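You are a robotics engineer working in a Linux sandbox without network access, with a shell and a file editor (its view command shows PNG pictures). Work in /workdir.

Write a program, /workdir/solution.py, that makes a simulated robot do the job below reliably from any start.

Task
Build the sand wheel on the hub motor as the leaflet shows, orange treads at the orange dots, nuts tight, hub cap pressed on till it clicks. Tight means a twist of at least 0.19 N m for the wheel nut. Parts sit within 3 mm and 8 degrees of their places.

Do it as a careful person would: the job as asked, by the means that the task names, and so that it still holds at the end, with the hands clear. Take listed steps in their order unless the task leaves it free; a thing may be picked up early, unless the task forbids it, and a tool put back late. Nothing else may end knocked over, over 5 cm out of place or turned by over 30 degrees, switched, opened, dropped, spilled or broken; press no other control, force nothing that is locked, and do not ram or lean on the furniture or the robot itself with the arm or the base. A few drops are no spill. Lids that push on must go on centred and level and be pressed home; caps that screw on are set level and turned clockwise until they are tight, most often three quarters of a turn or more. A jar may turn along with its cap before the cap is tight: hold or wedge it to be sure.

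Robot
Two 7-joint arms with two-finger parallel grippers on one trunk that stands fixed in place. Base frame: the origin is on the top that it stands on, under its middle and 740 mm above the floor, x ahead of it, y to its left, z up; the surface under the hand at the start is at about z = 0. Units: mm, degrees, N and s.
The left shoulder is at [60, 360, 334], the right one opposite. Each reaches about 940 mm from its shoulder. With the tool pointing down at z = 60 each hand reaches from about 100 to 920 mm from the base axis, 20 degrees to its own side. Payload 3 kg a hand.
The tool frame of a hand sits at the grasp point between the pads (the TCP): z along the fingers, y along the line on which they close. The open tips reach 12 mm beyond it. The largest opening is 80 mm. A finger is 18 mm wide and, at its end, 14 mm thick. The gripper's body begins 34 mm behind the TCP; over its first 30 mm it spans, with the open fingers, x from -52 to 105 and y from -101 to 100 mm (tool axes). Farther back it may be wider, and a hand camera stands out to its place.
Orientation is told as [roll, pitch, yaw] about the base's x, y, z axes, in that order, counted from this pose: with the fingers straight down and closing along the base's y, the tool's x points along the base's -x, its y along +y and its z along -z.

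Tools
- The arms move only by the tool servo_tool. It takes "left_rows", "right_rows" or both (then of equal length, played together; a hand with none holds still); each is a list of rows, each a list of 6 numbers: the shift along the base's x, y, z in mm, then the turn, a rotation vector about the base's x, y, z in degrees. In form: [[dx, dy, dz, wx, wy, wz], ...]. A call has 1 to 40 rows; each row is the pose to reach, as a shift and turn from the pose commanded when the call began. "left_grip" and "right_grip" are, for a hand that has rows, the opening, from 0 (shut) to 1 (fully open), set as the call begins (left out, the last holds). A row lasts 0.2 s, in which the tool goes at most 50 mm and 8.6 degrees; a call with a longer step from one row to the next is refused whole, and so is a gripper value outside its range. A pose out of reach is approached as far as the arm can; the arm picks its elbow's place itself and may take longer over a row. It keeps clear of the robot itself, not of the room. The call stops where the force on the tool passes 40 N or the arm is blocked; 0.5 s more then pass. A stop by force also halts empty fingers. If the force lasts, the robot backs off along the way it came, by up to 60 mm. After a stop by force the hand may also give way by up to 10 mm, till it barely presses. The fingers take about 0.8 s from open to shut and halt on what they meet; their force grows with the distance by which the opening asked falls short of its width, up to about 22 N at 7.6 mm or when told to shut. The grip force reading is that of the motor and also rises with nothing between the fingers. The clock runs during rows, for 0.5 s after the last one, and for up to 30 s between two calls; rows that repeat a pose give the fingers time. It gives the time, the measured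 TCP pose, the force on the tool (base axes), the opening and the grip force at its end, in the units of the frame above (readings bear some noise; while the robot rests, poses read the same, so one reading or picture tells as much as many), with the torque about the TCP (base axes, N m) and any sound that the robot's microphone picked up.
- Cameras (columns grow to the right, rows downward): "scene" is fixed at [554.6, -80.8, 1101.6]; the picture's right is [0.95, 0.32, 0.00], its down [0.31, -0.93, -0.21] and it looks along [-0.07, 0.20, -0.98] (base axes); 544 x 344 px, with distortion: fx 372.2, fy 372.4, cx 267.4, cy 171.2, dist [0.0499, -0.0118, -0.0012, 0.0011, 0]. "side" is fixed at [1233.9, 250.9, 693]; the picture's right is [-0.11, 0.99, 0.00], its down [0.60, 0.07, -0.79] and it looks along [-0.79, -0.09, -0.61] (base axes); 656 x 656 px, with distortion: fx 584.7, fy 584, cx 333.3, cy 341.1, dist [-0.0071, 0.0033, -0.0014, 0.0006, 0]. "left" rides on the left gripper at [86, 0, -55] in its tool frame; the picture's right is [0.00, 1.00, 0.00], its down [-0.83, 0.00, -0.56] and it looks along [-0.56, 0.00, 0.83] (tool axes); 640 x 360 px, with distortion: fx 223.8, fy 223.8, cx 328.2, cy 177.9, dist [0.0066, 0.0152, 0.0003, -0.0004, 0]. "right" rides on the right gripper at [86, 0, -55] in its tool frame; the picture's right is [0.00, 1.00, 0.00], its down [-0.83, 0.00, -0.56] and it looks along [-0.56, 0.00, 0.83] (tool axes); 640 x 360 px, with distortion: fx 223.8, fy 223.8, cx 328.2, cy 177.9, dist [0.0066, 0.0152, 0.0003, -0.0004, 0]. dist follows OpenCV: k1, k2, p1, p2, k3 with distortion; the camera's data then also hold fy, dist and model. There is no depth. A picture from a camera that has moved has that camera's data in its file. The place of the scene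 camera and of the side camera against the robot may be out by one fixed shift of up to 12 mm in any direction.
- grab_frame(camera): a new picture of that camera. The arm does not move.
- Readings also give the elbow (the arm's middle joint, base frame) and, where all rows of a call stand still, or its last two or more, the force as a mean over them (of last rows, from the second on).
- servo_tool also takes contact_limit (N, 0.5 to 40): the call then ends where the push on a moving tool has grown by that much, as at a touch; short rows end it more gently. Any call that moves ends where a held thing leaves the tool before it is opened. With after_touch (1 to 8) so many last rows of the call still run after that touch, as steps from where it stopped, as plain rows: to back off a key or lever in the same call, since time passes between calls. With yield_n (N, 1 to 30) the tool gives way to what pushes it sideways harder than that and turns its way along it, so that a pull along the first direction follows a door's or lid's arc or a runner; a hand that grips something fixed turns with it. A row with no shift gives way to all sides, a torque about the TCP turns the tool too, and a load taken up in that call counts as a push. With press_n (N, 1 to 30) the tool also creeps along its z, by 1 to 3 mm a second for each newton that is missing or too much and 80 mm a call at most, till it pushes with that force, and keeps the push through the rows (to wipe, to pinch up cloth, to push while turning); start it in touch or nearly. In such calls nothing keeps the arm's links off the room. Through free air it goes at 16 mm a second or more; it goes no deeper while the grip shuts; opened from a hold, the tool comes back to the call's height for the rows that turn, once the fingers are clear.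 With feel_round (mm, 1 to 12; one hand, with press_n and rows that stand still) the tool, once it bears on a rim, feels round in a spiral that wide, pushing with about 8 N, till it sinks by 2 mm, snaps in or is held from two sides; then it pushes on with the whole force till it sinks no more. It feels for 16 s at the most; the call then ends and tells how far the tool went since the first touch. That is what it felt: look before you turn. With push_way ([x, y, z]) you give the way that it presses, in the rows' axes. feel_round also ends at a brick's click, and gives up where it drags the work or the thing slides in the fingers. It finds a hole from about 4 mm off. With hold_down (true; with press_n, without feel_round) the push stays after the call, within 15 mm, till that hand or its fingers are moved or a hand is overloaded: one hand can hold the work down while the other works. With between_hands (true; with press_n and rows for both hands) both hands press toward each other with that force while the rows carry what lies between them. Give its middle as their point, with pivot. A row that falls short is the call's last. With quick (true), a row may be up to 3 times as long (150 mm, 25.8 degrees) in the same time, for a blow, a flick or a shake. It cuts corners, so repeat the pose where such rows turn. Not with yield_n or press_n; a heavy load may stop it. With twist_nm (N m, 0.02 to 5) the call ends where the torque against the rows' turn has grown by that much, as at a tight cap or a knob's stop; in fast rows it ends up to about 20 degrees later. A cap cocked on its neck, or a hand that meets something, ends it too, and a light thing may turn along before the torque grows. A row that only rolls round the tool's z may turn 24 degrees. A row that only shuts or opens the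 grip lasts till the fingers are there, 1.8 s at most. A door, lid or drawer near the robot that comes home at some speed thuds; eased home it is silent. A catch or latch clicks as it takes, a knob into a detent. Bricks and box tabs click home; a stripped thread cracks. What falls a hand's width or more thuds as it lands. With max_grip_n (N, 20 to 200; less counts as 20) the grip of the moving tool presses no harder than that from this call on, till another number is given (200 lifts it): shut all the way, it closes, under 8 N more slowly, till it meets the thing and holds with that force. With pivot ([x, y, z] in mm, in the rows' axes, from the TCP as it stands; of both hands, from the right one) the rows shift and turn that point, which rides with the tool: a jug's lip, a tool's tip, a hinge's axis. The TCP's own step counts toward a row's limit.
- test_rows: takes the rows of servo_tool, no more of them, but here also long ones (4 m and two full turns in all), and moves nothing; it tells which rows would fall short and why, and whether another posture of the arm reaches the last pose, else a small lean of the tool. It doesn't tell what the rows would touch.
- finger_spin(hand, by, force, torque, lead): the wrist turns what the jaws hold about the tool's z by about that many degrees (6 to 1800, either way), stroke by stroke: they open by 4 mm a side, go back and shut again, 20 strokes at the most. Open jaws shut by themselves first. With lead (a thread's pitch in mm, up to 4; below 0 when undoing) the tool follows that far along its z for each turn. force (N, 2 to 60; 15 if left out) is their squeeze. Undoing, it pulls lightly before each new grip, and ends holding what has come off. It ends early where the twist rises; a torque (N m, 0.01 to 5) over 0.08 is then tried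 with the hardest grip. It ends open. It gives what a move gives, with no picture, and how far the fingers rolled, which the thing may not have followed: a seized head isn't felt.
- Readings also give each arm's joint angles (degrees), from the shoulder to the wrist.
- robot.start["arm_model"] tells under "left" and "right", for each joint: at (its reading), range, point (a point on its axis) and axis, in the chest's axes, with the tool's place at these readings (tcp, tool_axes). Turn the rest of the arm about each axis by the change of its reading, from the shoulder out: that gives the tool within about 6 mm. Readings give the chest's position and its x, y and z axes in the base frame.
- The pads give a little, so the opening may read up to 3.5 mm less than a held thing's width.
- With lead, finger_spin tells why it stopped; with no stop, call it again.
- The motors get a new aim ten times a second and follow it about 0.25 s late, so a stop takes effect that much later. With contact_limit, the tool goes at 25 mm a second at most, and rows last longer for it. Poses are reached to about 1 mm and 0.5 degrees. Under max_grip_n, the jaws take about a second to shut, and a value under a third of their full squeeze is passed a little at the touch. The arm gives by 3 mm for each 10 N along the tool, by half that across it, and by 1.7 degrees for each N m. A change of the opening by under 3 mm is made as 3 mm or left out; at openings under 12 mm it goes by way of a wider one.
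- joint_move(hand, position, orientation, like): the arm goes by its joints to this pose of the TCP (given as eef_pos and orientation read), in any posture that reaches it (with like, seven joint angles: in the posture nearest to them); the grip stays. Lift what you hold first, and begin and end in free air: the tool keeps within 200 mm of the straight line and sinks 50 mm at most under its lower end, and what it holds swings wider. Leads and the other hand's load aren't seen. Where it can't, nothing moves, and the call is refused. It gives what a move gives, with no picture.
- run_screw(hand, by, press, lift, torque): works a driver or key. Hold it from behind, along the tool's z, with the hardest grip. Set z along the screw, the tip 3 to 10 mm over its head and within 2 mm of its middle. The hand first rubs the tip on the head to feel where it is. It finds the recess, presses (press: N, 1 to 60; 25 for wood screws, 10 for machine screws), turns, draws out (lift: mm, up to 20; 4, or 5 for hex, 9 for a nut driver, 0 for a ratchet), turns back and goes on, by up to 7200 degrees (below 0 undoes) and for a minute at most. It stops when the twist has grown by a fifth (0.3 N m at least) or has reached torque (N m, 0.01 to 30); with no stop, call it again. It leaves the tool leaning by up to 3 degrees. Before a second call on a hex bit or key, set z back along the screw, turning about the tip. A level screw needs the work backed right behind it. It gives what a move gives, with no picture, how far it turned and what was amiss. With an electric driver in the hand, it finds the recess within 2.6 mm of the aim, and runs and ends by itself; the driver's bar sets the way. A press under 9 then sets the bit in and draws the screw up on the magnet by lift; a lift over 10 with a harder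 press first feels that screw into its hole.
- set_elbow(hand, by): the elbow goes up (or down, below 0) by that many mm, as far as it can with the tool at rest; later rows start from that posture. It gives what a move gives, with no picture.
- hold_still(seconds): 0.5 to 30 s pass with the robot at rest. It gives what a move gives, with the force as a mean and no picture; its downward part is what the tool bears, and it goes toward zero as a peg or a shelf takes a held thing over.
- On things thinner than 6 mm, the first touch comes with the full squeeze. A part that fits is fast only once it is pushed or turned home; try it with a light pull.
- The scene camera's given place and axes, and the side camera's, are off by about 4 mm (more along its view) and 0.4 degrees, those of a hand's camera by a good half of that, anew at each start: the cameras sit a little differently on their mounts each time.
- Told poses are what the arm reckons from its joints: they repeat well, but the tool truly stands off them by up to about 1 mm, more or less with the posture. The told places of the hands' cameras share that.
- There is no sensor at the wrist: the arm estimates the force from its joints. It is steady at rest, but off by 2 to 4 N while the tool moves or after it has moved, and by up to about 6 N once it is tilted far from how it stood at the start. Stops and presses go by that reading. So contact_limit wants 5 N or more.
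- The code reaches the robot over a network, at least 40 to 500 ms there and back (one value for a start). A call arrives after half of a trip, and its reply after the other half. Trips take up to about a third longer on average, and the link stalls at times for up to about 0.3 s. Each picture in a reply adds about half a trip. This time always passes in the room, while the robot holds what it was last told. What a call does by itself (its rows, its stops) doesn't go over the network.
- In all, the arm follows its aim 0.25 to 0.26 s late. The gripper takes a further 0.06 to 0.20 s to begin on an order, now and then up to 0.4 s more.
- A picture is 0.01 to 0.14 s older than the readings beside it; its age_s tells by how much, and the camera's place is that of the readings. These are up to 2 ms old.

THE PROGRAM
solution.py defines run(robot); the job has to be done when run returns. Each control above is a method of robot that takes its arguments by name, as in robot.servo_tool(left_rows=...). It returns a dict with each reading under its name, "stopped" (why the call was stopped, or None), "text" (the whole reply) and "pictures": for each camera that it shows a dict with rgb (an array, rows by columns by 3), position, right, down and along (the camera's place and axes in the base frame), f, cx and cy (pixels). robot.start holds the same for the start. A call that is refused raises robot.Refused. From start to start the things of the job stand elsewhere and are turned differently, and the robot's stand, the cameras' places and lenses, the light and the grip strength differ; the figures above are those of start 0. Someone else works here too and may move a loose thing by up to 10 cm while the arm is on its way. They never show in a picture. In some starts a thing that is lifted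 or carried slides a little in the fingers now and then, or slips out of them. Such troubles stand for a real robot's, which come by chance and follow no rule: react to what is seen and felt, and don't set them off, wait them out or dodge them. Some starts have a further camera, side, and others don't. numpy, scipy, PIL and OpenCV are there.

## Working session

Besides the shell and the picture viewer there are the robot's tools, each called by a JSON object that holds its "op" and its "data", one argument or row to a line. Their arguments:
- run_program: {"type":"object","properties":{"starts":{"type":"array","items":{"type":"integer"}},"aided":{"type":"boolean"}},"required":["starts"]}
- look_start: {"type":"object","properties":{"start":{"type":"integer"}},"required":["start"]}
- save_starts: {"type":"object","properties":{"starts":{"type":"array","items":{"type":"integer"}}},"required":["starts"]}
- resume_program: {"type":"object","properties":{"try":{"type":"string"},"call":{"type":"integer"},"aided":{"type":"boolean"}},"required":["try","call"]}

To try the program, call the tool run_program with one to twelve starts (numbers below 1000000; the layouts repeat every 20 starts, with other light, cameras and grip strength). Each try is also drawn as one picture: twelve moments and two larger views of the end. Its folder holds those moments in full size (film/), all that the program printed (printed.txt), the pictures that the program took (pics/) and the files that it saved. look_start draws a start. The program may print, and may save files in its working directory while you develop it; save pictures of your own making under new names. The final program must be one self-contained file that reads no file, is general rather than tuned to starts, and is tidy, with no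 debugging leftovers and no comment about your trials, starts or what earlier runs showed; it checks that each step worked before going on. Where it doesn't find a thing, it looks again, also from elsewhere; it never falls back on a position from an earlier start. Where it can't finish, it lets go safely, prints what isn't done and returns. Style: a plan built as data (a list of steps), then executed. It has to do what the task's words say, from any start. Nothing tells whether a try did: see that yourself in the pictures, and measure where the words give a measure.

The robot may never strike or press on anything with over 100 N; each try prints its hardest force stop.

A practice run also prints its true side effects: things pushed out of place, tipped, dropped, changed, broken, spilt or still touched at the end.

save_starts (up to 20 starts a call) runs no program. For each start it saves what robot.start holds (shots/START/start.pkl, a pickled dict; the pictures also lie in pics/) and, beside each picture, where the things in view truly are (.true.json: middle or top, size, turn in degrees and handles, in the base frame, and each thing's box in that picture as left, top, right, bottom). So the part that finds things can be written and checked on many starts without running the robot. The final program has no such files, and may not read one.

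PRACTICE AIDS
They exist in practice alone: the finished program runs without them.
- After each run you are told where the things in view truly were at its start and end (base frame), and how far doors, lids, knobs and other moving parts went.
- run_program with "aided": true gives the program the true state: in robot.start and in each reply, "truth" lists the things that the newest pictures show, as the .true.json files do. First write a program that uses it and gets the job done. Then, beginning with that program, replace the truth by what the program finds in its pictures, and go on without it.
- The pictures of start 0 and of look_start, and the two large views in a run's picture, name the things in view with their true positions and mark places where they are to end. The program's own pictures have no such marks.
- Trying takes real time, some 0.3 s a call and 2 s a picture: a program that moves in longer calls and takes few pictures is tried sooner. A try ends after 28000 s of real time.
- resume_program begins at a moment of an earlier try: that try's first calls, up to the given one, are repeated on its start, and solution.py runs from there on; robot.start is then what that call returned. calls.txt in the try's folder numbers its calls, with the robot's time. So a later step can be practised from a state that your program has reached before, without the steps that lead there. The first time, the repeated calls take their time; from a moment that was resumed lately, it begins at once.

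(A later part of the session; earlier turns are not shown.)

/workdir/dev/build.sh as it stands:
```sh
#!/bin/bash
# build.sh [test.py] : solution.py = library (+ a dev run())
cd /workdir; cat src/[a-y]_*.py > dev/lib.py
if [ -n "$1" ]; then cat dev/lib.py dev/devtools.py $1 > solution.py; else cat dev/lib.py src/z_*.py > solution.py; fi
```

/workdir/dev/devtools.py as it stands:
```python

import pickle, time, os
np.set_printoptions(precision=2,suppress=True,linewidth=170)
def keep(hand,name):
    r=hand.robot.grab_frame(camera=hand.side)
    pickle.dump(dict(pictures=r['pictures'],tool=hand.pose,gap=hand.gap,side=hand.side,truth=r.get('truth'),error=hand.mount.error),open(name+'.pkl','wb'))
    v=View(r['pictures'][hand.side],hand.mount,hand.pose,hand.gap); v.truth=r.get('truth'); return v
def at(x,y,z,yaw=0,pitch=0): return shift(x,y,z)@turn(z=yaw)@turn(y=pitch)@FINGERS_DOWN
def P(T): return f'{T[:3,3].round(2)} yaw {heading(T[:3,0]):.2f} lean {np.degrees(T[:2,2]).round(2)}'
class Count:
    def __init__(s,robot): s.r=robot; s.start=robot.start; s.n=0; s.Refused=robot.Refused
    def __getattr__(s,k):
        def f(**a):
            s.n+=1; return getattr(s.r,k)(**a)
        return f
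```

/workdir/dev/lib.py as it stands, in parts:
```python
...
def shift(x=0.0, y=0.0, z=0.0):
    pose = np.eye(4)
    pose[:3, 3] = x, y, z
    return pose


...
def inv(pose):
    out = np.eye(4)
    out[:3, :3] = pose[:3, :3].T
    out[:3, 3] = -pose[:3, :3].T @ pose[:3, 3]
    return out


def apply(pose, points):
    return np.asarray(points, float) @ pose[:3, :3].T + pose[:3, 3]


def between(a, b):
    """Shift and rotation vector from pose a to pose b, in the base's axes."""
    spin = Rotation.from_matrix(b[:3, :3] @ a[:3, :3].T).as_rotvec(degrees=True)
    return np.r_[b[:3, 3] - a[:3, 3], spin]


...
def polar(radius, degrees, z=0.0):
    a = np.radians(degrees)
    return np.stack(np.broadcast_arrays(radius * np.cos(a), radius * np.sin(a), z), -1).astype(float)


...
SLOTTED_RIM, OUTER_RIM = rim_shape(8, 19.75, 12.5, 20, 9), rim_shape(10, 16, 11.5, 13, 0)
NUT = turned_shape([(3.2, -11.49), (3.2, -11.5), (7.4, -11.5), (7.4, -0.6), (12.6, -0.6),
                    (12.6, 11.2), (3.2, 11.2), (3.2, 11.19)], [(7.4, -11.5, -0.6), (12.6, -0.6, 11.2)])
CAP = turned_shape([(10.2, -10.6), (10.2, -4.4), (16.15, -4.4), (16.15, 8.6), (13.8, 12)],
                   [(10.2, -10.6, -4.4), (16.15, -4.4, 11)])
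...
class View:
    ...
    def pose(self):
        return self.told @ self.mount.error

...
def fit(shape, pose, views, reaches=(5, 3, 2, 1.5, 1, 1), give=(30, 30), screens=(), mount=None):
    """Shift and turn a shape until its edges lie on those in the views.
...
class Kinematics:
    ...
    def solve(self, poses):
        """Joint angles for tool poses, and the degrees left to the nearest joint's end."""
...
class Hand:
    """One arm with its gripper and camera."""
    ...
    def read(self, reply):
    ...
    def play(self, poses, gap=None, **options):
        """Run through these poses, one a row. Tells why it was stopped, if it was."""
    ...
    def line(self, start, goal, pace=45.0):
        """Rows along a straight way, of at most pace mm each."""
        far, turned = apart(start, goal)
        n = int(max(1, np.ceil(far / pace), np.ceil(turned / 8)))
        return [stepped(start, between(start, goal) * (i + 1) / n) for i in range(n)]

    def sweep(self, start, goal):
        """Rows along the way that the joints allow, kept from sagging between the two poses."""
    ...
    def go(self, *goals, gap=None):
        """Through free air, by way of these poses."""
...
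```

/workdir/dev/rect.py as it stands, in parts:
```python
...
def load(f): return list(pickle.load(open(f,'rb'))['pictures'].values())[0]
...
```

View /workdir/start0/pics/000_side.png

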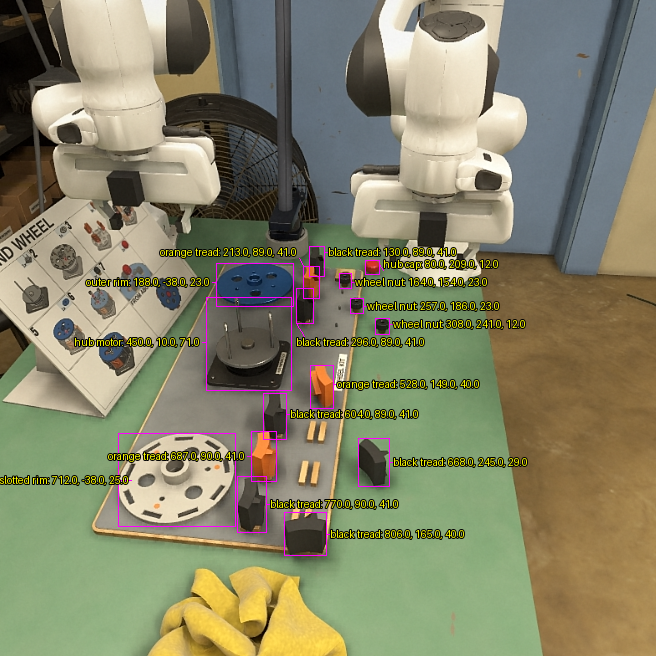

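```bash
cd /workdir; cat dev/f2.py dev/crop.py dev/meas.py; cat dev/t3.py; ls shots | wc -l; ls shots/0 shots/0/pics
```

```text
exec(open('/workdir/dev/crop.py').read())
import time
@dataclass(eq=False)
class K: name:str; shape:object; tints:list
KO,KB,KN,KC=K('orange tread',TREAD,[ORANGE]),K('black tread',TREAD,[BLACK]),K('wheel nut',NUT,[BLACK,BRASS]),K('hub cap',CAP,[RED])
ims=[]
for s in map(int,sys.argv[1:]):
    V=views(s); TT=truths(V); T={t['name']:t for t in TT}; t0=time.time()
    mot=shift(*T['hub motor']['centre'][:2],57)@turn(z=90)
    for side in 'LR':
        vs=[v for n,v in V.items() if n[0]==side]
        if side=='R': fit(SLOTTED_RIM,shift(*T['slotted rim']['centre'][:2],19)@turn(z=T['slotted rim']['yaw']+30),[V[n] for n in('R0','Rc0','Rc1','Rc2')],(12,8,5,3,2,1),(.5,.3),mount=vs[0].mount)
        mot2,sc=fit(MOTOR,mot,vs,(12,8,5,3,2,1,1) if side=='L' else (3,2,1,1),(0.5,.2),mount=vs[0].mount)
    rims=[(sh,fit(sh,shift(*T[n]['centre'][:2],z)@turn(z=T[n]['yaw']+30),[V['R0']])[0]) for n,sh,z in(('slotted rim',SLOTTED_RIM,19),('outer rim',OUTER_RIM,21))]
    screens=np.concatenate([moved(p,sh.solids) for sh,p in rims+[(MOTOR,mot)]]+[[solid(drum(70,0,600,15,0)),solid(drum(85,0,300,60,360))]])
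    x=mot[0,3]; board=np.array([solid(box(x-356,x+356,-128,190,-5,11))])
    g=np.stack(np.meshgrid(np.arange(x-350,x+350,20),np.arange(-120,185,20),[11]),-1).reshape(-1,3)
    for v in V.values(): v.tints=tints(v,box(x-356,x+356,-128,190,11,0))
    TRACE.clear()
    F=find_parts({KO:3,KC:1,KB:6,KN:3},list(V.values()),(0,-120,1.5),(930,330,75),lambda c:(outside(screens,c)<4)|(outside(board,c)<0),screens,lambda p:11. if outside(board,np.r_[p[:2],5])<0 else 0.)
    bad=[]; sc=[]; er=[]
    for t in TT:
        if t['name'] not in('orange tread','black tread','wheel nut','hub cap'): continue
        c=[(np.linalg.norm(apply(p,[3.6,0,-3.85] if k.shape is TREAD else [0,0,0])-t['centre']),angle(p[:3,2],UP),q,p) for k,p,q in F if k.name==t['name']]
        d,tl,q,p=min(c,key=lambda x:x[0]) if c else (99,0,0,None)
        dy=abs(wrap(heading(p[:3,0])-t['yaw'])) if 'tread' in t['name'] and t['tilt']<20 and p is not None else 0
        if d>3 or abs(tl-t['tilt'])>6 or dy>5:
            bad.append(f"{t['name']} {t['centre']} t{t['tilt']}: d{d:.0f} t{tl:.0f} dy{dy:.0f} q{q:.2f}")
            cc=np.array(t['centre']); vs=nearest_views(list(V.values()),cc,4); row=[overlay(v,[(k.shape,p) for k,p,q in F],2.5,(55,45),cc) for v in vs]; ims+=(row+[row[0]*0]*4)[:4]
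        else: sc.append(q); er.append(d)
    print(s,f'{time.time()-t0:.0f}s n{len(TRACE)} min {min(sc):.2f} err {np.mean(er):.1f} {max(er):.1f} rejected',[f'{x[0].name[0]}{x[2]:.1f}/{x[4]:.2f}@{x[1].round()}' for x in TRACE if not any(x[3] is f[1] for f in F)],bad)
if ims: grid(ims[:28],4,f'view/b{sys.argv[1]}.png')
exec(open('/workdir/dev/meas.py').read())
import glob,sys,os
def views(s,mounts=None):
    mounts=mounts or {'left':Mount(),'right':Mount()}; V={}
    for f in sorted(glob.glob(f'runs/010_start{s}/*.pkl')):
        n=os.path.basename(f)[:-4]; V[n]=loadv(f,mounts['left' if n[0]=='L' else 'right'])
    return V
def truths(V):
    T={}
    for v in V.values():
        for t in v.truth: T[(t['name'],tuple(t['centre']))]=t
    return list(T.values())
exec(open('/workdir/dev/lib.py').read())
import pickle
from scipy.optimize import least_squares
np.set_printoptions(precision=2,suppress=True,linewidth=170)
def loadv(f,mount):
    r=pickle.load(open(f,'rb')); v=View(list(r['pictures'].values())[0],mount,r.get('tool'),r.get('gap'))
    v.truth=r.get('truth'); return v
def overlay(v,items,sc=3,half=(90,75),centre=None,col=(0,255,255)):
    c=v.project(items[0][1][:3,3] if centre is None else np.array(centre,float))
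    M=np.array([[sc,0,-(c[0]-half[0])*sc],[0,sc,-(c[1]-half[1])*sc]])
    im=cv2.warpAffine((255*(v.rgb[:,:,::-1]/255.)**0.7).astype(np.uint8),M,(int(2*half[0]*sc),int(2*half[1]*sc)),flags=cv2.INTER_CUBIC)
    for sh,T in items:
        P=apply(T,sh.points[sh.seen(apply(inv(T),v.eye))])
        for u in v.project(P)@M[:,:2].T+M[:,2]: cv2.circle(im,tuple(np.round(u).astype(int)),1 if sc>=3 else 0,col,-1)
    return im
def grid(ims,cols,f='view/a.png'):
    ims=list(ims)
    while len(ims)%cols: ims.append(ims[0]*0)
    cv2.imwrite(f,np.vstack([np.hstack(ims[i:i+cols]) for i in range(0,len(ims),cols)]))
def measure(build,par,obs,free,reaches=(5,4,3,2,1.5,1,1,1),vs=(0.5,0.08),ms=(2.5,.3)):
    """obs: list of [pose, views]; fits shape params, poses, mounts, per view jitter"""
    par=dict(par); views=list({id(v):v for o in obs for v in o[1]}.values()); mounts=list({id(v.mount):v.mount for v in views}.values())
    told0=[v.told.copy() for v in views]; jit=np.zeros((len(views),6)); me=np.array([between(np.eye(4),m.error) for m in mounts])
    vi={id(v):i for i,v in enumerate(views)}; mi={id(m):i for i,m in enumerate(mounts)}
    for reach in reaches:
        sh=build(**par); dP=[]
        for k in free:
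            s2=build(**{**par,k:par[k]+1e-4}); dP.append((s2.points-sh.points)/1e-4 if len(s2.points)==len(sh.points) else 0*sh.points)
        dP=np.array(dP).reshape(len(free),len(sh.points),3); tree=cKDTree(sh.points)
        n=len(free)+6*(len(obs)+len(mounts)+len(views)); A=[];b=[];w=[]
        for oi,(T,vv) in enumerate(obs):
            for v in vv:
                P,N,off,pl=v.match(sh,T,reach); idx=tree.query(apply(inv(T),P))[1]
                loc,g=v.slopes(P,N); G=g@v.pose[:3,:3].T; J=np.zeros((len(P),n))
                J[:,:len(free)]=np.einsum('knc,nc->nk',dP[:,idx],G@T[:3,:3])
                k=len(free)+6*oi; J[:,k:k+6]=np.c_[G,np.radians(np.cross(P-T[:3,3],G))]
                cam=-np.c_[g,np.radians(np.cross(loc,g))]
                k=len(free)+6*(len(obs)+mi[id(v.mount)]); J[:,k:k+6]=cam
                k=len(free)+6*(len(obs)+len(mounts)+vi[id(v)]); J[:,k:k+6]=cam
                A.append(J);b.append(off);w.append(pl**2)
        A,b,w=np.vstack(A),np.concatenate(b),np.concatenate(w)
        S=np.r_[[1/3.**2]*len(free),[1/20.**2]*6*len(obs),np.tile(np.repeat(ms,3)**-2.,len(mounts)),np.tile(np.repeat(vs,3)**-2.,len(views))]
        x0=np.r_[np.zeros(len(free)+6*len(obs)),me.ravel(),jit.ravel()]; x=np.zeros(n)
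        for _ in range(4):
            t=w/(1+((b-A@x)/(0.4*reach))**2)/reach**2
            x=np.linalg.solve(A.T*t@A+np.diag(S),A.T*t@b-S*x0)
        for i,k in enumerate(free): par[k]+=x[i]
        x2=x[len(free):].reshape(-1,6)
        for i,o in enumerate(obs): o[0]=stepped(o[0],x2[i])
        me+=x2[len(obs):len(obs)+len(mounts)]; jit+=x2[len(obs)+len(mounts):]
        for m,e in zip(mounts,me): m.error=stepped(np.eye(4),e)
        for v,t0,e in zip(views,told0,jit): v.told=t0@stepped(np.eye(4),e)
    print('median res',np.median(np.abs(b-A@x)).round(2),{k:round(float(v),2) for k,v in par.items()}); print('mounts',me,'\njitter rms',jit.std(0))
    return par
def run(robot):
    L,R=Hand(robot,'left'),Hand(robot,'right')
    def v(H,name,*a):
        T=at(*a); rows=H.sweep(H.aim,T)
        r=robot.test_rows(**{H.side+'_rows':[between(H.aim,x).tolist() for x in rows[:40]]})['text']
        if 'every row' not in r: print(name,a,r[:150]); return
        H.go(T); keep(H,name)
    L.go(at(430,380,330))
    v(R,'R0',450,-30,300,90,20)
    tr={t['name']:t for t in pickle.load(open('R0.pkl','rb'))['truth']}
    x,y,_=tr['slotted rim']['centre']
    for i,yaw in enumerate((120,20,-80)): v(R,f'Rc{i}',x-10,y,130,yaw,0)
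    R.go(at(x-10,y,180,0))
    for i,a in enumerate([(660,90,180,70,0),(540,110,180,90,10),(400,120,180,90,10),(270,110,180,110,10),(170,70,170,110,0)]): v(R,f'Rs{i}',*a)
    R.go(at(300,0,250,60),at(430,-300,380,30))
    for i,a in enumerate([(790,180,180,-90,10),(680,180,180,-90,15),(560,170,180,-90,15),(420,170,180,-90,15),(290,180,180,-170,20)]): v(L,f'Ls{i}',*a)
    x,y,_=tr['outer rim']['centre']
    L.go(at(300,80,200,-140))
    for i,yaw in enumerate((-200,-100,0)): v(L,f'Lc{i}',x+45,y+10,130,yaw,0)
20
shots/0:
pics
start.pkl

shots/0/pics:
000_left.json
000_left.png
000_left.true.json
000_right.json
000_right.png
000_right.true.json
000_scene.json
000_scene.png
000_scene.true.json
000_side.json
000_side.png
000_side.true.json
```

```bash
cd /workdir; python3 - <<'E'
import json,pickle,numpy as np
np.set_printoptions(precision=1,suppress=True,linewidth=170)
s=pickle.load(open('shots/0/start.pkl','rb'))
print(s.keys()); print(s['arm_model']); 
import glob
f=sorted(glob.glob('shots/0/pics/*scene*.true.json'))[0]
t=json.load(open(f))
print(json.dumps(t)[:2500])
E
cat dev/t5.py; cat dev/t6.py
```

```text
dict_keys(['stopped', 'text', 't', 'left_eef_pos', 'left_orientation', 'left_ft_force', 'left_moment', 'left_finger_gap', 'left_finger_force', 'left_joint angles', 'left_elbow', 'right_eef_pos', 'right_orientation', 'right_ft_force', 'right_moment', 'right_finger_gap', 'right_finger_force', 'right_joint angles', 'right_elbow', 'chest position', 'chest axes', 'pictures', 'arm_model'])
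{'left': {'at': [4.97, -8.71, 2.49, 134.04, 0.46, 54.68, 7.23], 'range': [[-164.0, 164.0], [-99.0, 99.0], [-164.0, 164.0], [6.0, 174.0], [-164.0, 164.0], [-33.0, 179.0], [-209.0, 119.0]], 'point': [[60.0, 360.0, 0.0], [60.0, 360.0, 0.0], [12.4, 364.1, 312.4], [93.2, 353.5, 324.9], [451.2, 307.8, 170.0], [451.2, 307.8, 170.0], [538.5, 296.8, 63.0]], 'axis': [[0.0, 0.0, -1.0], [0.0867, 0.9962, 0.0], [0.1508, -0.0131, -0.9885], [0.1294, 0.9916, 0.0066], [-0.8093, 0.1018, 0.5785], [0.1248, 0.9922, 0.0001], [0.0005, -0.0001, 1.0]], 'slides': [False, False, False, False, False, False, False], 'tcp': [538.5, 296.9, -37.0], 'tool_axes': [[-1.0, -0.001, 0.0005], [-0.001, 1.0, 0.0001], [-0.0005, 0.0001, -1.0]]}, 'right': {'at': [25.6, 3.74, 4.52, 112.67, -0.35, 63.67, 30.18], 'range': [[-164.0, 164.0], [-99.0, 99.0], [-164.0, 164.0], [6.0, 174.0], [-164.0, 164.0], [-33.0, 179.0], [-209.0, 119.0]], 'point': [[60.0, -360.0, 0.0], [60.0, -360.0, 0.0], [78.6, -351.1, 315.4], [149.8, -309.8, 310.0], [478.8, -118.4, 213.2], [478.8, -118.4, 213.2], [554.8, -74.2, 106.0]], 'axis': [[0.0, 0.0, 1.0], [-0.4321, 0.9018, 0.0], [0.0589, 0.0282, 0.9979], [-0.5016, 0.8651, 0.0051], [0.7737, 0.4513, -0.4446], [-0.504, 0.8637, -0.0004], [-0.0009, -0.0009, -1.0]], 'slides': [False, False, False, False, False, False, False], 'tcp': [554.7, -74.3, 6.0], 'tool_axes': [[-1.0, -0.0014, 0.0009], [-0.0014, 1.0, -0.0009], [-0.0009, -0.0009, -1.0]]}}
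{"time_s": 0.0, "things": [{"name": "slotted rim", "centre": [712.0, -38.0, 25.0], "size": [164.0, 164.0, 28.0], "yaw": -160.0, "tilt": 0, "foot_top_z": [11.0, 39.0], "box": [299, 226, 356, 286]}, {"name": "orange tread", "centre": [687.0, 90.0, 41.0], "size": [28.0, 52.0, 58.0], "yaw": 90.0, "tilt": 0, "foot_top_z": [13.0, 70.0], "box": [323, 203, 343, 216]}, {"name": "black tread", "centre": [770.0, 90.0, 41.0], "size": [28.0, 52.0, 58.0], "yaw": 90.0, "tilt": 0, "foot_top_z": [13.0, 70.0], "box": [350, 211, 372, 225]}, {"name": "black tread", "centre": [604.0, 89.0, 41.0], "size": [28.0, 52.0, 58.0], "yaw": 90.0, "tilt": 0, "foot_top_z": [13.0, 70.0], "box": [295, 194, 314, 207]}, {"name": "orange tread", "centre": [528.0, 149.0, 40.0], "size": [28.0, 52.0, 58.0], "yaw": -65.0, "tilt": 0, "foot_top_z": [11.0, 69.0], "box": [276, 165, 295, 178]}, {"name": "black tread", "centre": [806.0, 165.0, 40.0], "size": [28.0, 52.0, 58.0], "yaw": -171.0, "tilt": 0, "foot_top_z": [11.0, 69.0], "box": [373, 186, 388, 207]}, {"name": "black tread", "centre": [668.0, 245.0, 29.0], "size": [28.0, 52.0, 58.0], "yaw": 127.0, "tilt": 0, "foot_top_z": [0.0, 58.0], "box": [331, 149, 350, 166]}, {"name": "orange tread", "centre": [213.0, 89.0, 41.0], "size": [28.0, 52.0, 58.0], "yaw": 90.0, "tilt": 0, "foot_top_z": [13.0, 70.0], "box": [166, 152, 186, 166]}, {"name": "black tread", "centre": [296.0, 89.0, 41.0], "size": [28.0, 52.0, 58.0], "yaw": 90.0, "tilt": 0, "foot_top_z": [13.0, 70.0], "box": [193, 161, 213, 171]}, {"name": "black tread", "centre": [130.0, 89.0, 41.0], "size": [28.0, 52.0, 58.0], "yaw": 90.0, "tilt": 0, "foot_top_z": [13.0, 70.0], "box": [139, 144, 160, 158]}, {"name": "outer rim", "centre": [188.0, -38.0, 23.0], "size": [164.0, 164.0, 23.0], "yaw": 165.0, "tilt": 0, "foot_top_z":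 [11.0, 34.0], "box": [126, 170, 177, 226]}, {"name": "wheel nut", "centre": [308.0, 241.0, 12.0], "size": [25.0, 25.0, 24.0], "yaw": 136.0, "tilt": 0, "foot_top_z": [0.0, 24.0], "box": [221, 120, 230, 129]}, {"name": "wheel nut", "centre": [257.0, 186.0, 23.0], "size": [25.0, 25.0, 24.0], "yaw": -176.0, "tilt": 0, "foot_top_z": [11.0, 35.0], "box": [198, 129, 208, 139]}, {"name": "wheel nut", "centre": [164.0, 154.0, 23.0], "size": [25.0, 25.0, 24.0], "yaw": -145.0, "tilt": 0, "foot_top_z": [11.0, 35.0], "box": [165, 130, 175, 139]}, {"name": "hub cap", "centre": [80.0, 209.0, 12.0], "size": [33.0, 33.0, 24.0], "yaw": 163.0, "tilt": 0, "foot_top_z": [0.0, 24.0], "box": [147, 10
def run(robot):
    st=pickle.load(open('/workdir/dev/state0.pkl','rb')); robot.start={**st['start'],**robot.start}
    robot=Count(robot)
    L,R=Hand(robot,'left'),Hand(robot,'right'); L.mount.error=st['L']; R.mount.error=st['R']; seat=st['seat']
    L.go(shift(z=60)@L.aim)
    jobs=[('O',213,89,41,90,3),('O',528,149,40,-65,6),('B',604,89,41,90,1),('B',770,90,41,90,2),('B',296,89,41,90,4),('B',806,165,40,-171,5),('B',668,245,29,127,7),('B',130,89,41,90,8)]
    for k,x,y,z,yaw,slot in jobs:
        H,O=(R,L) if x<250 else (L,R)
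        park=at(430,380,330) if O is L else at(430,-300,380,30)
        if apart(O.aim,park)[0]>10: O.go(shift(z=max(0,350-O.aim[2,3]))@O.aim,park)
        T=shift(x,y,z)@turn(z=yaw)@shift(-3.6,0,3.85); goal=seat@turn(z=40*slot)@shift(71,0,24.8)
        Gs=[at(4.6,0,17,a) for a in(0,180)] if k=='O' else [at(5.1,0,17,a) for a in(90,-90)]
        G=max(Gs,key=lambda G:H.arm.solve([T@G,goal@G,shift(z=60)@T@G,shift(z=100)@goal@G])[1].min()); w=52 if k=='O' else 25.5
        up=lambda X,z=200:shift(z=z-X[2,3])@X
        H.go(up(T@G,max(200,H.aim[2,3])),shift(z=50)@T@G,gap=w+16); v=keep(H,f'pre{slot}')
        T2,sc=fit(TREAD,T,[v],give=(1.5,3)); print(slot,k,'pre',between(T,T2),round(sc,2)); T=T2
        print(' down',H.play(H.line(H.aim,T@G,10)+[T@G],contact_limit=10))
        H.play([H.aim]*5,gap=0); print(' gap',H.gap)
        H.go(up(H.aim),up(goal@G),shift(z=20)@goal@G); v=keep(H,f'hov{slot}')
        now,sc=fit(TREAD,H.pose@inv(G),[v],give=(1.5,3)); s2,sc2=fit(SLOTTED_RIM,seat,[v],(2,1.5,1,1),give=(1,.3),screens=moved(now,TREAD.solids))
        print(' held',between(H.pose@inv(G),now),round(sc,2),'rim',between(seat,s2),round(sc2,2))
        goal=s2@turn(z=40*slot)@shift(71,0,24.8); G=inv(now)@H.pose
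        H.play([shift(z=11)@goal@G]*2)
        r=H.play(H.line(H.aim,shift(z=-2)@goal@G,2),contact_limit=8); print(' in',r,between(goal,H.pose@inv(G)),H.force); keep(H,f'in{slot}')
        H.play([H.aim]*4,gap=w+9); H.go(shift(z=50)@H.aim); v=keep(H,f'on{slot}')
        now,sc=fit(TREAD,goal,[v],give=(1.5,3)); print(' on',between(goal,now),round(sc,2),'calls',robot.n+53)
        H.go(up(H.aim))
def run(robot):
    st=pickle.load(open('/workdir/dev/state0.pkl','rb')); robot.start={**st['start'],**robot.start}
    robot=Count(robot)
    L,R=Hand(robot,'left'),Hand(robot,'right'); L.mount.error=st['L']; R.mount.error=st['R']; seat=shift(z=1)@st['seat']
    up=lambda X,z=210:shift(z=z-X[2,3])@X
    def say(H): 
        r=H.reply; print('   ',{k:r[k] for k in r if k not in('pictures','truth','text') and not k.startswith(('left','right','chest'))},H.force,r[H.side+'_moment'],H.gap)
    H=R; T=shift(188,-38,21)@turn(z=195); goal=seat@shift(z=59.6)
    T,G=max(((T@turn(z=a),at(0,0,14,b)) for a in STUDS for b in(0,60,120,180,240,300)),key=lambda x:H.arm.solve([x[0]@x[1],goal@x[1]])[1].min())
    H.go(up(T@G),shift(z=60)@T@G,gap=55); v=keep(H,'bpre'); T2,sc=fit(OUTER_RIM,T,[v],give=(2,2)); print('blue',between(T,T2),sc); T=T2
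    print(H.play(H.line(H.aim,T@G,10)+[T@G],contact_limit=10)); H.play([H.aim]*5,gap=0); print(H.gap)
    H.go(up(H.aim),up(goal@G),shift(z=35)@goal@G); v=keep(H,'bhov')
    now,sc=fit(OUTER_RIM,H.pose@inv(G),[v],give=(1.5,1.5)); print('held',between(H.pose@inv(G),now),sc); G=inv(now)@H.pose
    H.play([shift(z=21)@goal@G]*3); keep(H,'bhov2')
    r=H.play(H.line(H.aim,shift(z=-5)@goal@G,2),contact_limit=8); print(r,between(goal,H.pose@inv(G))); say(H); keep(H,'bin')
    H.play([H.aim]*4,gap=45); H.go(shift(z=70)@H.aim); v=keep(H,'bon'); top,sc=fit(OUTER_RIM,goal,[v],give=(2,2)); print('on',P(top),sc,'calls',robot.n+161)
    H.go(up(H.aim,350),at(430,-300,380,30)); H=L
    H.go(at(450,10,230,-90)); v=keep(H,'bonL'); top,sc=fit(OUTER_RIM,top,[v],give=(2,2)); print('onL',P(top),sc)
    for i,c in enumerate([(308,241,11.5),(257,186,22.5)]):
        T=shift(*c); G=at(0,0,14.5,-120)
        H.go(up(T@G),shift(z=45)@T@G,gap=42); v=keep(H,f'npre{i}'); T2,sc=fit(NUT,T,[v],give=(1.5,.5)); print('nut',between(T,T2),sc); T=shift(*T2[:2,3],c[2])
        print(H.play(H.line(H.aim,T@G,10)+[T@G],contact_limit=10)); H.play([H.aim]*5,gap=0); print(H.gap)
        goal=shift(*apply(top,polar(44,120*i,11.5)))
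        H.go(up(H.aim),up(goal@G),shift(z=18)@goal@G); v=keep(H,f'nhov{i}')
        now,sc=fit(NUT,H.pose@inv(G),[v],give=(1,1)); s2,sc2=fit(OUTER_RIM,top,[v],(2,1,1),give=(1,.3)); print(' held',between(H.pose@inv(G),now),sc,between(top,s2),sc2)
        G=inv(shift(*now[:3,3]))@H.pose; goal=shift(*apply(s2,polar(44,120*i,11.5)))
        H.play([shift(z=10)@goal@G]*3)
        r=H.play(H.line(H.aim,shift(z=0)@goal@G,1),contact_limit=6); print(r,between(goal,H.pose@inv(G))); say(H); keep(H,f'nin{i}'); print('calls',robot.n+161)
        for k in range(3):
            H.read(robot.finger_spin(hand=H.side,by=720,torque=0.3,lead=1.0)); H.aim=H.pose; print(H.reply['text'].split('\nt:')[0][:400]); print(between(goal,H.pose@inv(G))); say(H); keep(H,f'nspin{i}{k}')
        H.go(up(H.aim))
    print('calls',robot.n+161)
```

```bash
cd /workdir; cat > dev/t9.py <<'E'
def run(robot):
    st=pickle.load(open('/workdir/dev/state0.pkl','rb')); robot.start={**st['start'],**robot.start}
    robot=Count(robot)
    L,R=Hand(robot,'left'),Hand(robot,'right'); L.mount.error=st['L']; R.mount.error=st['R']; top=shift(z=56.5)@st['seat']
    up=lambda X,z=215:shift(z=z-X[2,3])@X
    def say(H): 
        r=H.reply; print('   ',{k:r[k] for k in r if k not in('pictures','truth','text') and not k.startswith(('left','right','chest'))},H.force,H.gap)
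    print(P(L.pose),P(R.pose))
    L.go(up(L.aim,330),at(400,470,330)); H=R
    H.go(at(430,-150,380,30),at(450,10,215,60)); v=keep(H,'top'); top,sc=fit(OUTER_RIM,top,[v],give=(2,2)); print('top',P(top),sc)
    T=shift(164,154,22.5); G=at(0,0,14.5,90)
    H.go(up(T@G),shift(z=45)@T@G,gap=42); v=keep(H,'npre'); T2,sc=fit(NUT,T,[v],give=(1.5,.5)); print('nut',between(T,T2),sc); T=shift(*T2[:2,3],22.5)
    print(H.play(H.line(H.aim,T@G,10)+[T@G],contact_limit=10)); H.play([H.aim]*5,gap=0); print(H.gap)
    goal=shift(*apply(top,polar(44,240,11.5)))
    H.go(up(H.aim),up(goal@G),shift(z=18)@goal@G); v=keep(H,'nhov')
    now,sc=fit(NUT,H.pose@inv(G),[v],give=(1,3)); s2,sc2=fit(OUTER_RIM,top,[v],(2,1,1),give=(1,.3)); print(' held',between(H.pose@inv(G),now),sc,between(top,s2),sc2)
    G=inv(shift(*now[:3,3]))@H.pose; goal=shift(*apply(s2,polar(44,240,11.5)))
    H.play([shift(z=14)@goal@G]*3)
    r=H.play(H.line(H.aim,shift(z=2)@goal@G,1.5),contact_limit=6); print(r,between(goal,H.pose@inv(G))); say(H)
    H.play([H.aim]*4,gap=36); H.go(shift(z=30)@H.aim); v=keep(H,'nrel'); now,sc=fit(NUT,shift(z=6)@goal,[v],give=(2,6)); print('released',between(goal,now),sc)
    for k in range(5):
        H.go(shift(*goal[:2,3],now[2,3])@at(0,0,15.5,90),gap=36)
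        H.read(robot.finger_spin(hand=H.side,by=780,torque=0.3,lead=1.0)); H.aim=H.pose; print(H.reply['text'].split('\nt:')[0][:300]); say(H)
        H.go(shift(*goal[:2,3],now[2,3])@at(0,0,40,90),gap=45); v=keep(H,f'nspin{k}'); now,sc=fit(NUT,now,[v],give=(2,2)); print('   nut',between(goal,now),sc)
    H.go(up(H.aim)); print('calls',robot.n+219)
    T=shift(80,209,11.5); G=at(0,0,10,-60,45)
    G=max((at(0,0,8,y,p) for y in(60,90,120) for p in (0,)),key=lambda G:H.arm.solve([T@G])[1].min())
    for G in [at(0,0,9,y,p) for p in(0,-20,-35) for y in(90,60,120,30,150)]:
        rows=H.sweep(H.aim,up(T@G,150))+[T@G@shift(z=-50),T@G]
        r=robot.test_rows(right_rows=[between(H.aim,x).tolist() for x in rows])['text']; print(P(G),r[:200])
        if 'every row' in r: break
    else:
        G=at(0,0,4,-60,50)
    H.go(up(T@G,170),T@G@shift(z=-50),gap=48); v=keep(H,'cpre'); T2,sc=fit(CAP,T,[v],give=(2,.5)); print('cap',between(T,T2),sc); T=shift(*T2[:2,3],11.5)
    print(H.play(H.line(H.aim,T@G,10)+[T@G],contact_limit=10)); H.play([H.aim]*5,gap=0); print(H.gap)
    goal=shift(*apply(top,[0,0,13+4.4]))
    H.go(up(H.aim,150),up(goal@G),shift(z=18)@goal@G); v=keep(H,'chov')
    now,sc=fit(CAP,H.pose@inv(G),[v],give=(1,3)); s2,sc2=fit(OUTER_RIM,top,[v],(2,1,1),give=(1,.3)); print(' held',between(H.pose@inv(G),now),sc,between(top,s2),sc2)
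    G=inv(shift(*now[:3,3]))@H.pose; goal=shift(*apply(s2,[0,0,17.4]))
    H.play([shift(z=11)@goal@G]*3)
    r=H.play(H.line(H.aim,shift(z=-2)@goal@G,1.5),contact_limit=6); print(r,between(goal,H.pose@inv(G))); say(H)
    H.play([H.aim]*4,gap=44); H.go(H.aim@shift(z=-40)); v=keep(H,'crel'); now,sc=fit(CAP,shift(z=3)@goal,[v],give=(2,6)); print('released',between(goal,now),sc); print('calls',robot.n+219)
    D=at(0,0,0,60)
    H.go(shift(z=60)@goal@D,shift(z=32)@now@D if False else shift(*goal[:2,3],now[2,3]+32)@D,gap=0)
    print(H.play(H.line(H.aim,shift(z=-14)@H.aim,1.5),contact_limit=6),between(goal,H.pose)[:3]); say(H)
    for n in (12,20,28):
        H.play([H.aim]*8,press_n=n); print(n,between(goal,H.pose)[:3]); say(H); print(H.reply['text'].split('\nt:')[0][:300])
    H.go(shift(z=40)@H.aim); H.play([H.aim]*4,gap=60); v=keep(H,'cend'); now,sc=fit(CAP,goal,[v],give=(2,6)); print('pressed',between(goal,now),sc)
    H.go(up(H.aim,280))
E
bash dev/build.sh dev/t9.py; python3 - <<'E'
import json,glob
for s in range(20):
    T={}
    for f in glob.glob(f'/workdir/shots/{s}/pics/*.true.json'):
        for t in json.load(open(f))['things']: T[(t['name'],tuple(t['centre']))]=t
    print(s,[ (t['name'][:7],[int(x) for x in t['centre']],int(t['yaw'])) for t in T.values() if t['name'] not in('orange tread','black tread','wheel nut','hub cap','slotted rim','outer rim','hub motor')], 'tilted:',' '.join(f"{t['name'][0]}{t['tilt']}" for t in T.values() if t['tilt']>3))
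E
```

```text
0 [] tilted: 
1 [('wheel l', [412, -258, 133], -175)] tilted: o90 b90 b105
2 [] tilted: b90 b90
3 [] tilted: b90 b90 h180
4 [('wheel l', [466, -267, 133], 179)] tilted: b93 b90 w180
5 [('wheel l', [437, -251, 133], 180)] tilted: o69 b90 h180
6 [('wheel l', [443, -269, 133], -175)] tilted: b90
7 [('wheel l', [464, -259, 133], -175)] tilted: b90 o90 b90 b90
8 [('wheel l', [540, -268, 133], -178)] tilted: o104 b94 b55 h13
9 [('wheel l', [426, -277, 133], 177)] tilted: o93 b71 b90
10 [('wheel l', [348, -248, 133], 179)] tilted: o90 b90
11 [('wheel l', [541, -270, 133], -179)] tilted: b84 w180 h14
12 [('wheel l', [426, -271, 133], -177)] tilted: 
13 [('wheel l', [422, -275, 133], -172)] tilted: b90 w180
14 [('wheel l', [468, -276, 133], 171)] tilted: o90 b93 b89 b90 h180
15 [('wheel l', [387, -250, 133], 177)] tilted: b90 b90 b90 h14
16 [('wheel l', [501, -264, 133], 177)] tilted: o59 o90 b90 b103
17 [('wheel l', [435, -274, 133], 178)] tilted: o90
18 [('wheel l', [414, -287, 133], -180)] tilted: b79 b90 b90 h14
19 [] tilted: b80 o90 b90 b90 w90
```

{"op": "resume_program", "data": {
  "try": "runs/016_start0",
  "call": 219,
  "aided": true
}}

```text
start 0: the program crashed; ended at 1069 s after 58 calls; force stops 0; side effects: none; picture: runs/018_start0/film.png
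truly, at the start (base frame, mm): slotted rim middle [712.0, -38.0, 25.0], turned -160.0 degrees; orange tread middle [687.0, 90.0, 41.0], turned 90.0 degrees; black tread middle [770.0, 90.0, 41.0], turned 90.0 degrees; black tread middle [604.0, 89.0, 41.0], turned 90.0 degrees; orange tread middle [528.0, 149.0, 40.0], turned -65.0 degrees; black tread middle [806.0, 165.0, 40.0], turned -171.0 degrees; black tread middle [668.0, 245.0, 29.0], turned 127.0 degrees; orange tread middle [213.0, 89.0, 41.0], turned 90.0 degrees; black tread middle [296.0, 89.0, 41.0], turned 90.0 degrees; black tread middle [130.0, 89.0, 41.0], turned 90.0 degrees; outer rim middle [188.0, -38.0, 23.0], turned 165.0 degrees; wheel nut middle [308.0, 241.0, 12.0], turned 136.0 degrees; wheel nut middle [257.0, 186.0, 23.0], turned -176.0 degrees; wheel nut middle [164.0, 154.0, 23.0], turned -145.0 degrees; hub cap middle [80.0, 209.0, 12.0], turned 163.0 degrees; hub motor middle [450.0, 10.0, 71.0], turned -180.0 degrees
truly, at the end (base frame, mm): slotted rim middle [450.0, 10.0, 71.0], turned 179.0 degrees; orange tread middle [452.0, 84.0, 86.0], turned 88.0 degrees; black tread middle [377.0, 24.0, 86.0], turned 169.0 degrees; black tread middle [404.0, 68.0, 86.0], turned 129.0 degrees; orange tread middle [514.0, -28.0, 86.0], turned -31.0 degrees; black tread middle [475.0, -60.0, 86.0], turned -71.0 degrees; black tread middle [524.0, 21.0, 86.0], turned 9.0 degrees; orange tread middle [386.0, -26.0, 86.0], turned -151.0 degrees; black tread middle [424.0, -59.0, 86.0], turned -111.0 degrees; black tread middle [499.0, 66.0, 86.0], turned 50.0 degrees; outer rim middle [451.0, 10.0, 121.0], turned 180.0 degrees; wheel nut middle [451.0, 54.0, 133.0], turned 29.0 degrees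; wheel nut middle [412.0, -12.0, 133.0], turned 142.0 degrees; wheel nut middle [489.0, -12.0, 133.0], turned 177.0 degrees; hub cap middle [451.0, 10.0, 139.0], turned 164.0 degrees; hub motor middle [451.0, 10.0, 71.0], turned 180.0 degrees
 the tool got"} [1.6 1.1 1.5] 31.9
released [ 0.25 -1.28  1.8   0.54  0.04  0.05] 0.6135186399907151
calls 271
stopped in row 8 (right hand): the force on the tool changed by as much as was asked; the commanded pose now lies on the row's line, as far along as the tool got [-0.45  0.7  25.61]
    {'stopped': "stopped in row 8 (right hand): the force on the tool changed by as much as was asked; the commanded pose now lies on the row's line, as far along as the tool got", 't': 1061.2, 'stopped in row 8 (right hand)': "the force on the tool changed by as much as was asked; the commanded pose now lies on the row's line, as far along as the tool got"} [0.4 0.3 0.8] 0.0
12 [-0.15  0.8  25.41]
    {'stopped': None, 't': 1063.5} [-2.7 -2.8 12.3] 0.0
t: 1063.5
left_eef_pos: [400.3, 469.9, 329.5]
left_orientation: [-0.1, -0.1, -0.3]
left_ft_force: [-0.1, -0.4, 0.6]
left_mean force: [-0.11, -0.35, 0.55]
left_moment: [0.02, -0.11, 0.11]
left_finger_gap: 38.3
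left_finger_force: 0.1
left_joint angles: [-143.1, 51.6, 132.4, 149.3, -36.8, 74.6, 13.6]
l
20 [-0.45  0.5  24.41]
    {'stopped': None, 't': 1065.7, 'heard': 'snap'} [-4.4 -4.7 18.4] 0.0
t: 1065.7
left_eef_pos: [400.3, 469.9, 329.5]
left_orientation: [-0.1, -0.2, -0.3]
left_ft_force: [-0.1, -0.3, 0.5]
left_mean force: [-0.11, -0.3, 0.55]
left_moment: [0.02, -0.11, 0.11]
left_finger_gap: 38.3
left_finger_force: 0.0
left_joint angles: [-143.1, 51.6, 132.4, 149.3, -36.8, 74.6, 13.6]
le
28 [-0.45  0.6  24.31]
    {'stopped': None, 't': 1068.0} [-7.1 -7.6 28.5] 0.0
t: 1068.0
left_eef_pos: [400.3, 469.9, 329.6]
left_orientation: [-0.1, -0.2, -0.3]
left_ft_force: [-0.1, -0.3, 0.6]
left_mean force: [-0.1, -0.3, 0.55]
left_moment: [0.02, -0.11, 0.12]
left_finger_gap: 38.3
left_finger_force: 0.1
left_joint angles: [-143.1, 51.6, 132.4, 149.3, -36.8, 74.6, 13.6]
lef
Traceback (most recent call last):
  File "solution.py", line 809, in run
    H.go(shift(z=40)@H.aim); H.play([H.aim]*4,gap=60); v=keep(H,'cend'); now,sc=fit(CAP,goal,[v],give=(2,6)); print('pressed',between(goal,now),sc)
    ~~~~^^^^^^^^^^^^^^^^^^^
  File "solution.py", line 742, in go
    raise Trouble(f"the {self.side} hand did not get to {goals[-1][:3, 3].round()}: {stop}")
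<run_path>.Trouble: the right hand did not get to [450.  11. 203.]: None
```

```bash
cd /workdir; grep -v '^left_\|^right_\|^t: ' runs/018_start0/printed.txt | cut -c1-330 | head -50; tail -8 runs/018_start0/calls.txt | cut -c1-250; ls -la --time-style=full-iso runs/018_start0/*.pkl | awk '{print $7,$9}'
```

```text
[450.6  53.9 210. ] yaw -60.70 lean [0.08 0.27] [ 429.5 -299.4  379.8] yaw -150.20 lean [-0.14  0.04]
top [450.62  10.62 120.84] yaw 89.30 lean [-0.23 -0.02] 0.5946183767436546
nut [ 0.04  0.93  1.04 -0.01 -0.01  0.  ] 0.5850172302166088
None
24.6
 held [ 0.06  0.53  1.11 -1.02 -0.28  0.03] 0.5554544234226917 [-0.24  0.22  0.41  0.14  0.09  0.04] 0.5044920131382808
stopped in row 7 (right hand): the force on the tool changed by as much as was asked; the commanded pose now lies on the row's line, as far along as the tool got [ 0.26  0.85  6.34  0.    0.   -0.1 ]
    {'stopped': "stopped in row 7 (right hand): the force on the tool changed by as much as was asked; the commanded pose now lies on the row's line, as far along as the tool got", 't': 771.4, 'stopped in row 7 (right hand)': "the force on the tool changed by as much as was asked; the commanded pose now lies on the row's line, a
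released [-0.02 -0.22  7.1  -0.18  0.69 -0.24] 0.4822954333791186
    {'stopped': None, 't': 825.5, 'fingers rolled': 780.0, 'strokes': 6} [ 0.1  1.2 -0.5] 38.3
   nut [-0.04 -1.12  6.31  0.34  0.85 -0.27] 0.5166061050750604
    {'stopped': None, 't': 879.5, 'fingers rolled': 780.0, 'strokes': 6} [-0.7  1.3 -1.4] 38.6
   nut [ 0.19 -1.9   4.86  0.9   0.76 -0.27] 0.5385885435120766
    {'stopped': 'it turns too hard, or the strokes slip, at about 0.29 N m', 't': 931.7, 'fingers rolled': 616.0, 'strokes': 6} [0.5 0.2 0. ] 37.1
   nut [ 0.01 -2.12  3.31  1.42  0.67 -0.27] 0.5295794744463495
    {'stopped': 'the twist at the wrist rose to the torque asked for', 't': 969.0, 'fingers rolled': 153.0, 'strokes': 5} [-0.3  0.8 -0.7] 38.3
   nut [ 0.05 -1.67  3.01  1.47  0.69 -0.26] 0.554762666331569
    {'stopped': None, 't': 1031.9, 'fingers rolled': 780.0, 'strokes': 6} [ 0.1  0.4 -1. ] 38.3
   nut [ 0.06 -1.54  2.7   1.53  0.4  -0.26] 0.5216822800635369
calls 254
[0. 0. 9.] yaw -90.00 lean [0. 0.] right hand would fall short: row 11, 12, 13 (row 11: the arm would meet the other arm; short by 14.0 mm and 0.0 degrees; no clear posture reaches the last pose from here; it does with the tool turned 
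[0. 0. 9.] yaw -120.00 lean [0. 0.] right hand would fall short: row 10, 11, 12, 13 (row 10: the arm would meet the other arm; short by 22.0 mm and 1.0 degrees; no clear posture reaches the last pose from here; it does with the tool tur
[0. 0. 9.] yaw -60.00 lean [0. 0.] right hand would fall short: row 11, 12, 13 (row 11: the arm would meet the other arm; short by 14.0 mm and 1.0 degrees; no clear posture reaches the last pose from here; it does with the tool turned 
[0. 0. 9.] yaw -150.00 lean [0. 0.] right hand would fall short: row 10, 11, 12, 13 (row 10: the arm would meet the other arm; short by 35.0 mm and 4.0 degrees; no clear posture reaches the last pose from here)
[0. 0. 9.] yaw -30.00 lean [0. 0.] right hand would fall short: row 11, 12, 13 (row 11: the arm would meet the other arm; short by 14.0 mm and 2.0 degrees; no clear posture reaches the last pose from here; it does with the tool turned 
[0. 0. 9.] yaw -90.00 lean [ 0.  19.6] every row is in reach
cap [-0.17 -0.54  0.2   0.02  0.   -0.  ] 0.5680686343510966
None
31.9
 held [0.2  0.12 0.58 0.33 0.25 0.01] 0.5457405429919315 [ 0.12 -0.27  0.45  0.15  0.25  0.04] 0.4613709264756984
stopped in row 9 (right hand): the force on the tool changed by as much as was asked; the commanded pose now lies on the row's line, as far along as the tool got [ 0.36 -0.68  1.79 -0.    0.09  0.03]
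    {'stopped': "stopped in row 9 (right hand): the force on the tool changed by as much as was asked; the commanded pose now lies on the row's line, as far along as the tool got", 't': 1053.8, 'stopped in row 9 (right hand)': "the force on the tool changed by as much as was asked; the commanded pose now lies on the row's line, 
released [ 0.25 -1.28  1.8   0.54  0.04  0.05] 0.6135186399907151
calls 271
stopped in row 8 (right hand): the force on the tool changed by as much as was asked; the commanded pose now lies on the row's line, as far along as the tool got [-0.45  0.7  25.61]
    {'stopped': "stopped in row 8 (right hand): the force on the tool changed by as much as was asked; the commanded pose now lies on the row's line, as far along as the tool got", 't': 1061.2, 'stopped in row 8 (right hand)': "the force on the tool changed by as much as was asked; the commanded pose now lies on the row's line, 
12 [-0.15  0.8  25.41]
    {'stopped': None, 't': 1063.5} [-2.7 -2.8 12.3] 0.0
l
20 [-0.45  0.5  24.41]
    {'stopped': None, 't': 1065.7, 'heard': 'snap'} [-4.4 -4.7 18.4] 0.0
le
28 [-0.45  0.6  24.31]
    {'stopped': None, 't': 1068.0} [-7.1 -7.6 28.5] 0.0
lef
Traceback (most recent call last):
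270 1056.5 s servo_tool
271 1056.8 s grab_frame
272 1058.9 s servo_tool
273 1061.2 s servo_tool
274 1063.5 s servo_tool
275 1065.7 s servo_tool
276 1068.0 s servo_tool
277 1069.1 s servo_tool
20:26:49.831423922 runs/018_start0/chov.pkl
20:26:41.793644994 runs/018_start0/cpre.pkl
20:27:01.709880542 runs/018_start0/crel.pkl
20:14:48.035277733 runs/018_start0/nhov.pkl
20:14:36.757916269 runs/018_start0/npre.pkl
20:14:57.068009253 runs/018_start0/nrel.pkl
20:16:53.659326767 runs/018_start0/nspin0.pkl
20:19:09.506979926 runs/018_start0/nspin1.pkl
20:21:31.018517054 runs/018_start0/nspin2.pkl
20:23:14.660019027 runs/018_start0/nspin3.pkl
20:26:35.007252612 runs/018_start0/nspin4.pkl
20:14:34.454646926 runs/018_start0/top.pkl
```

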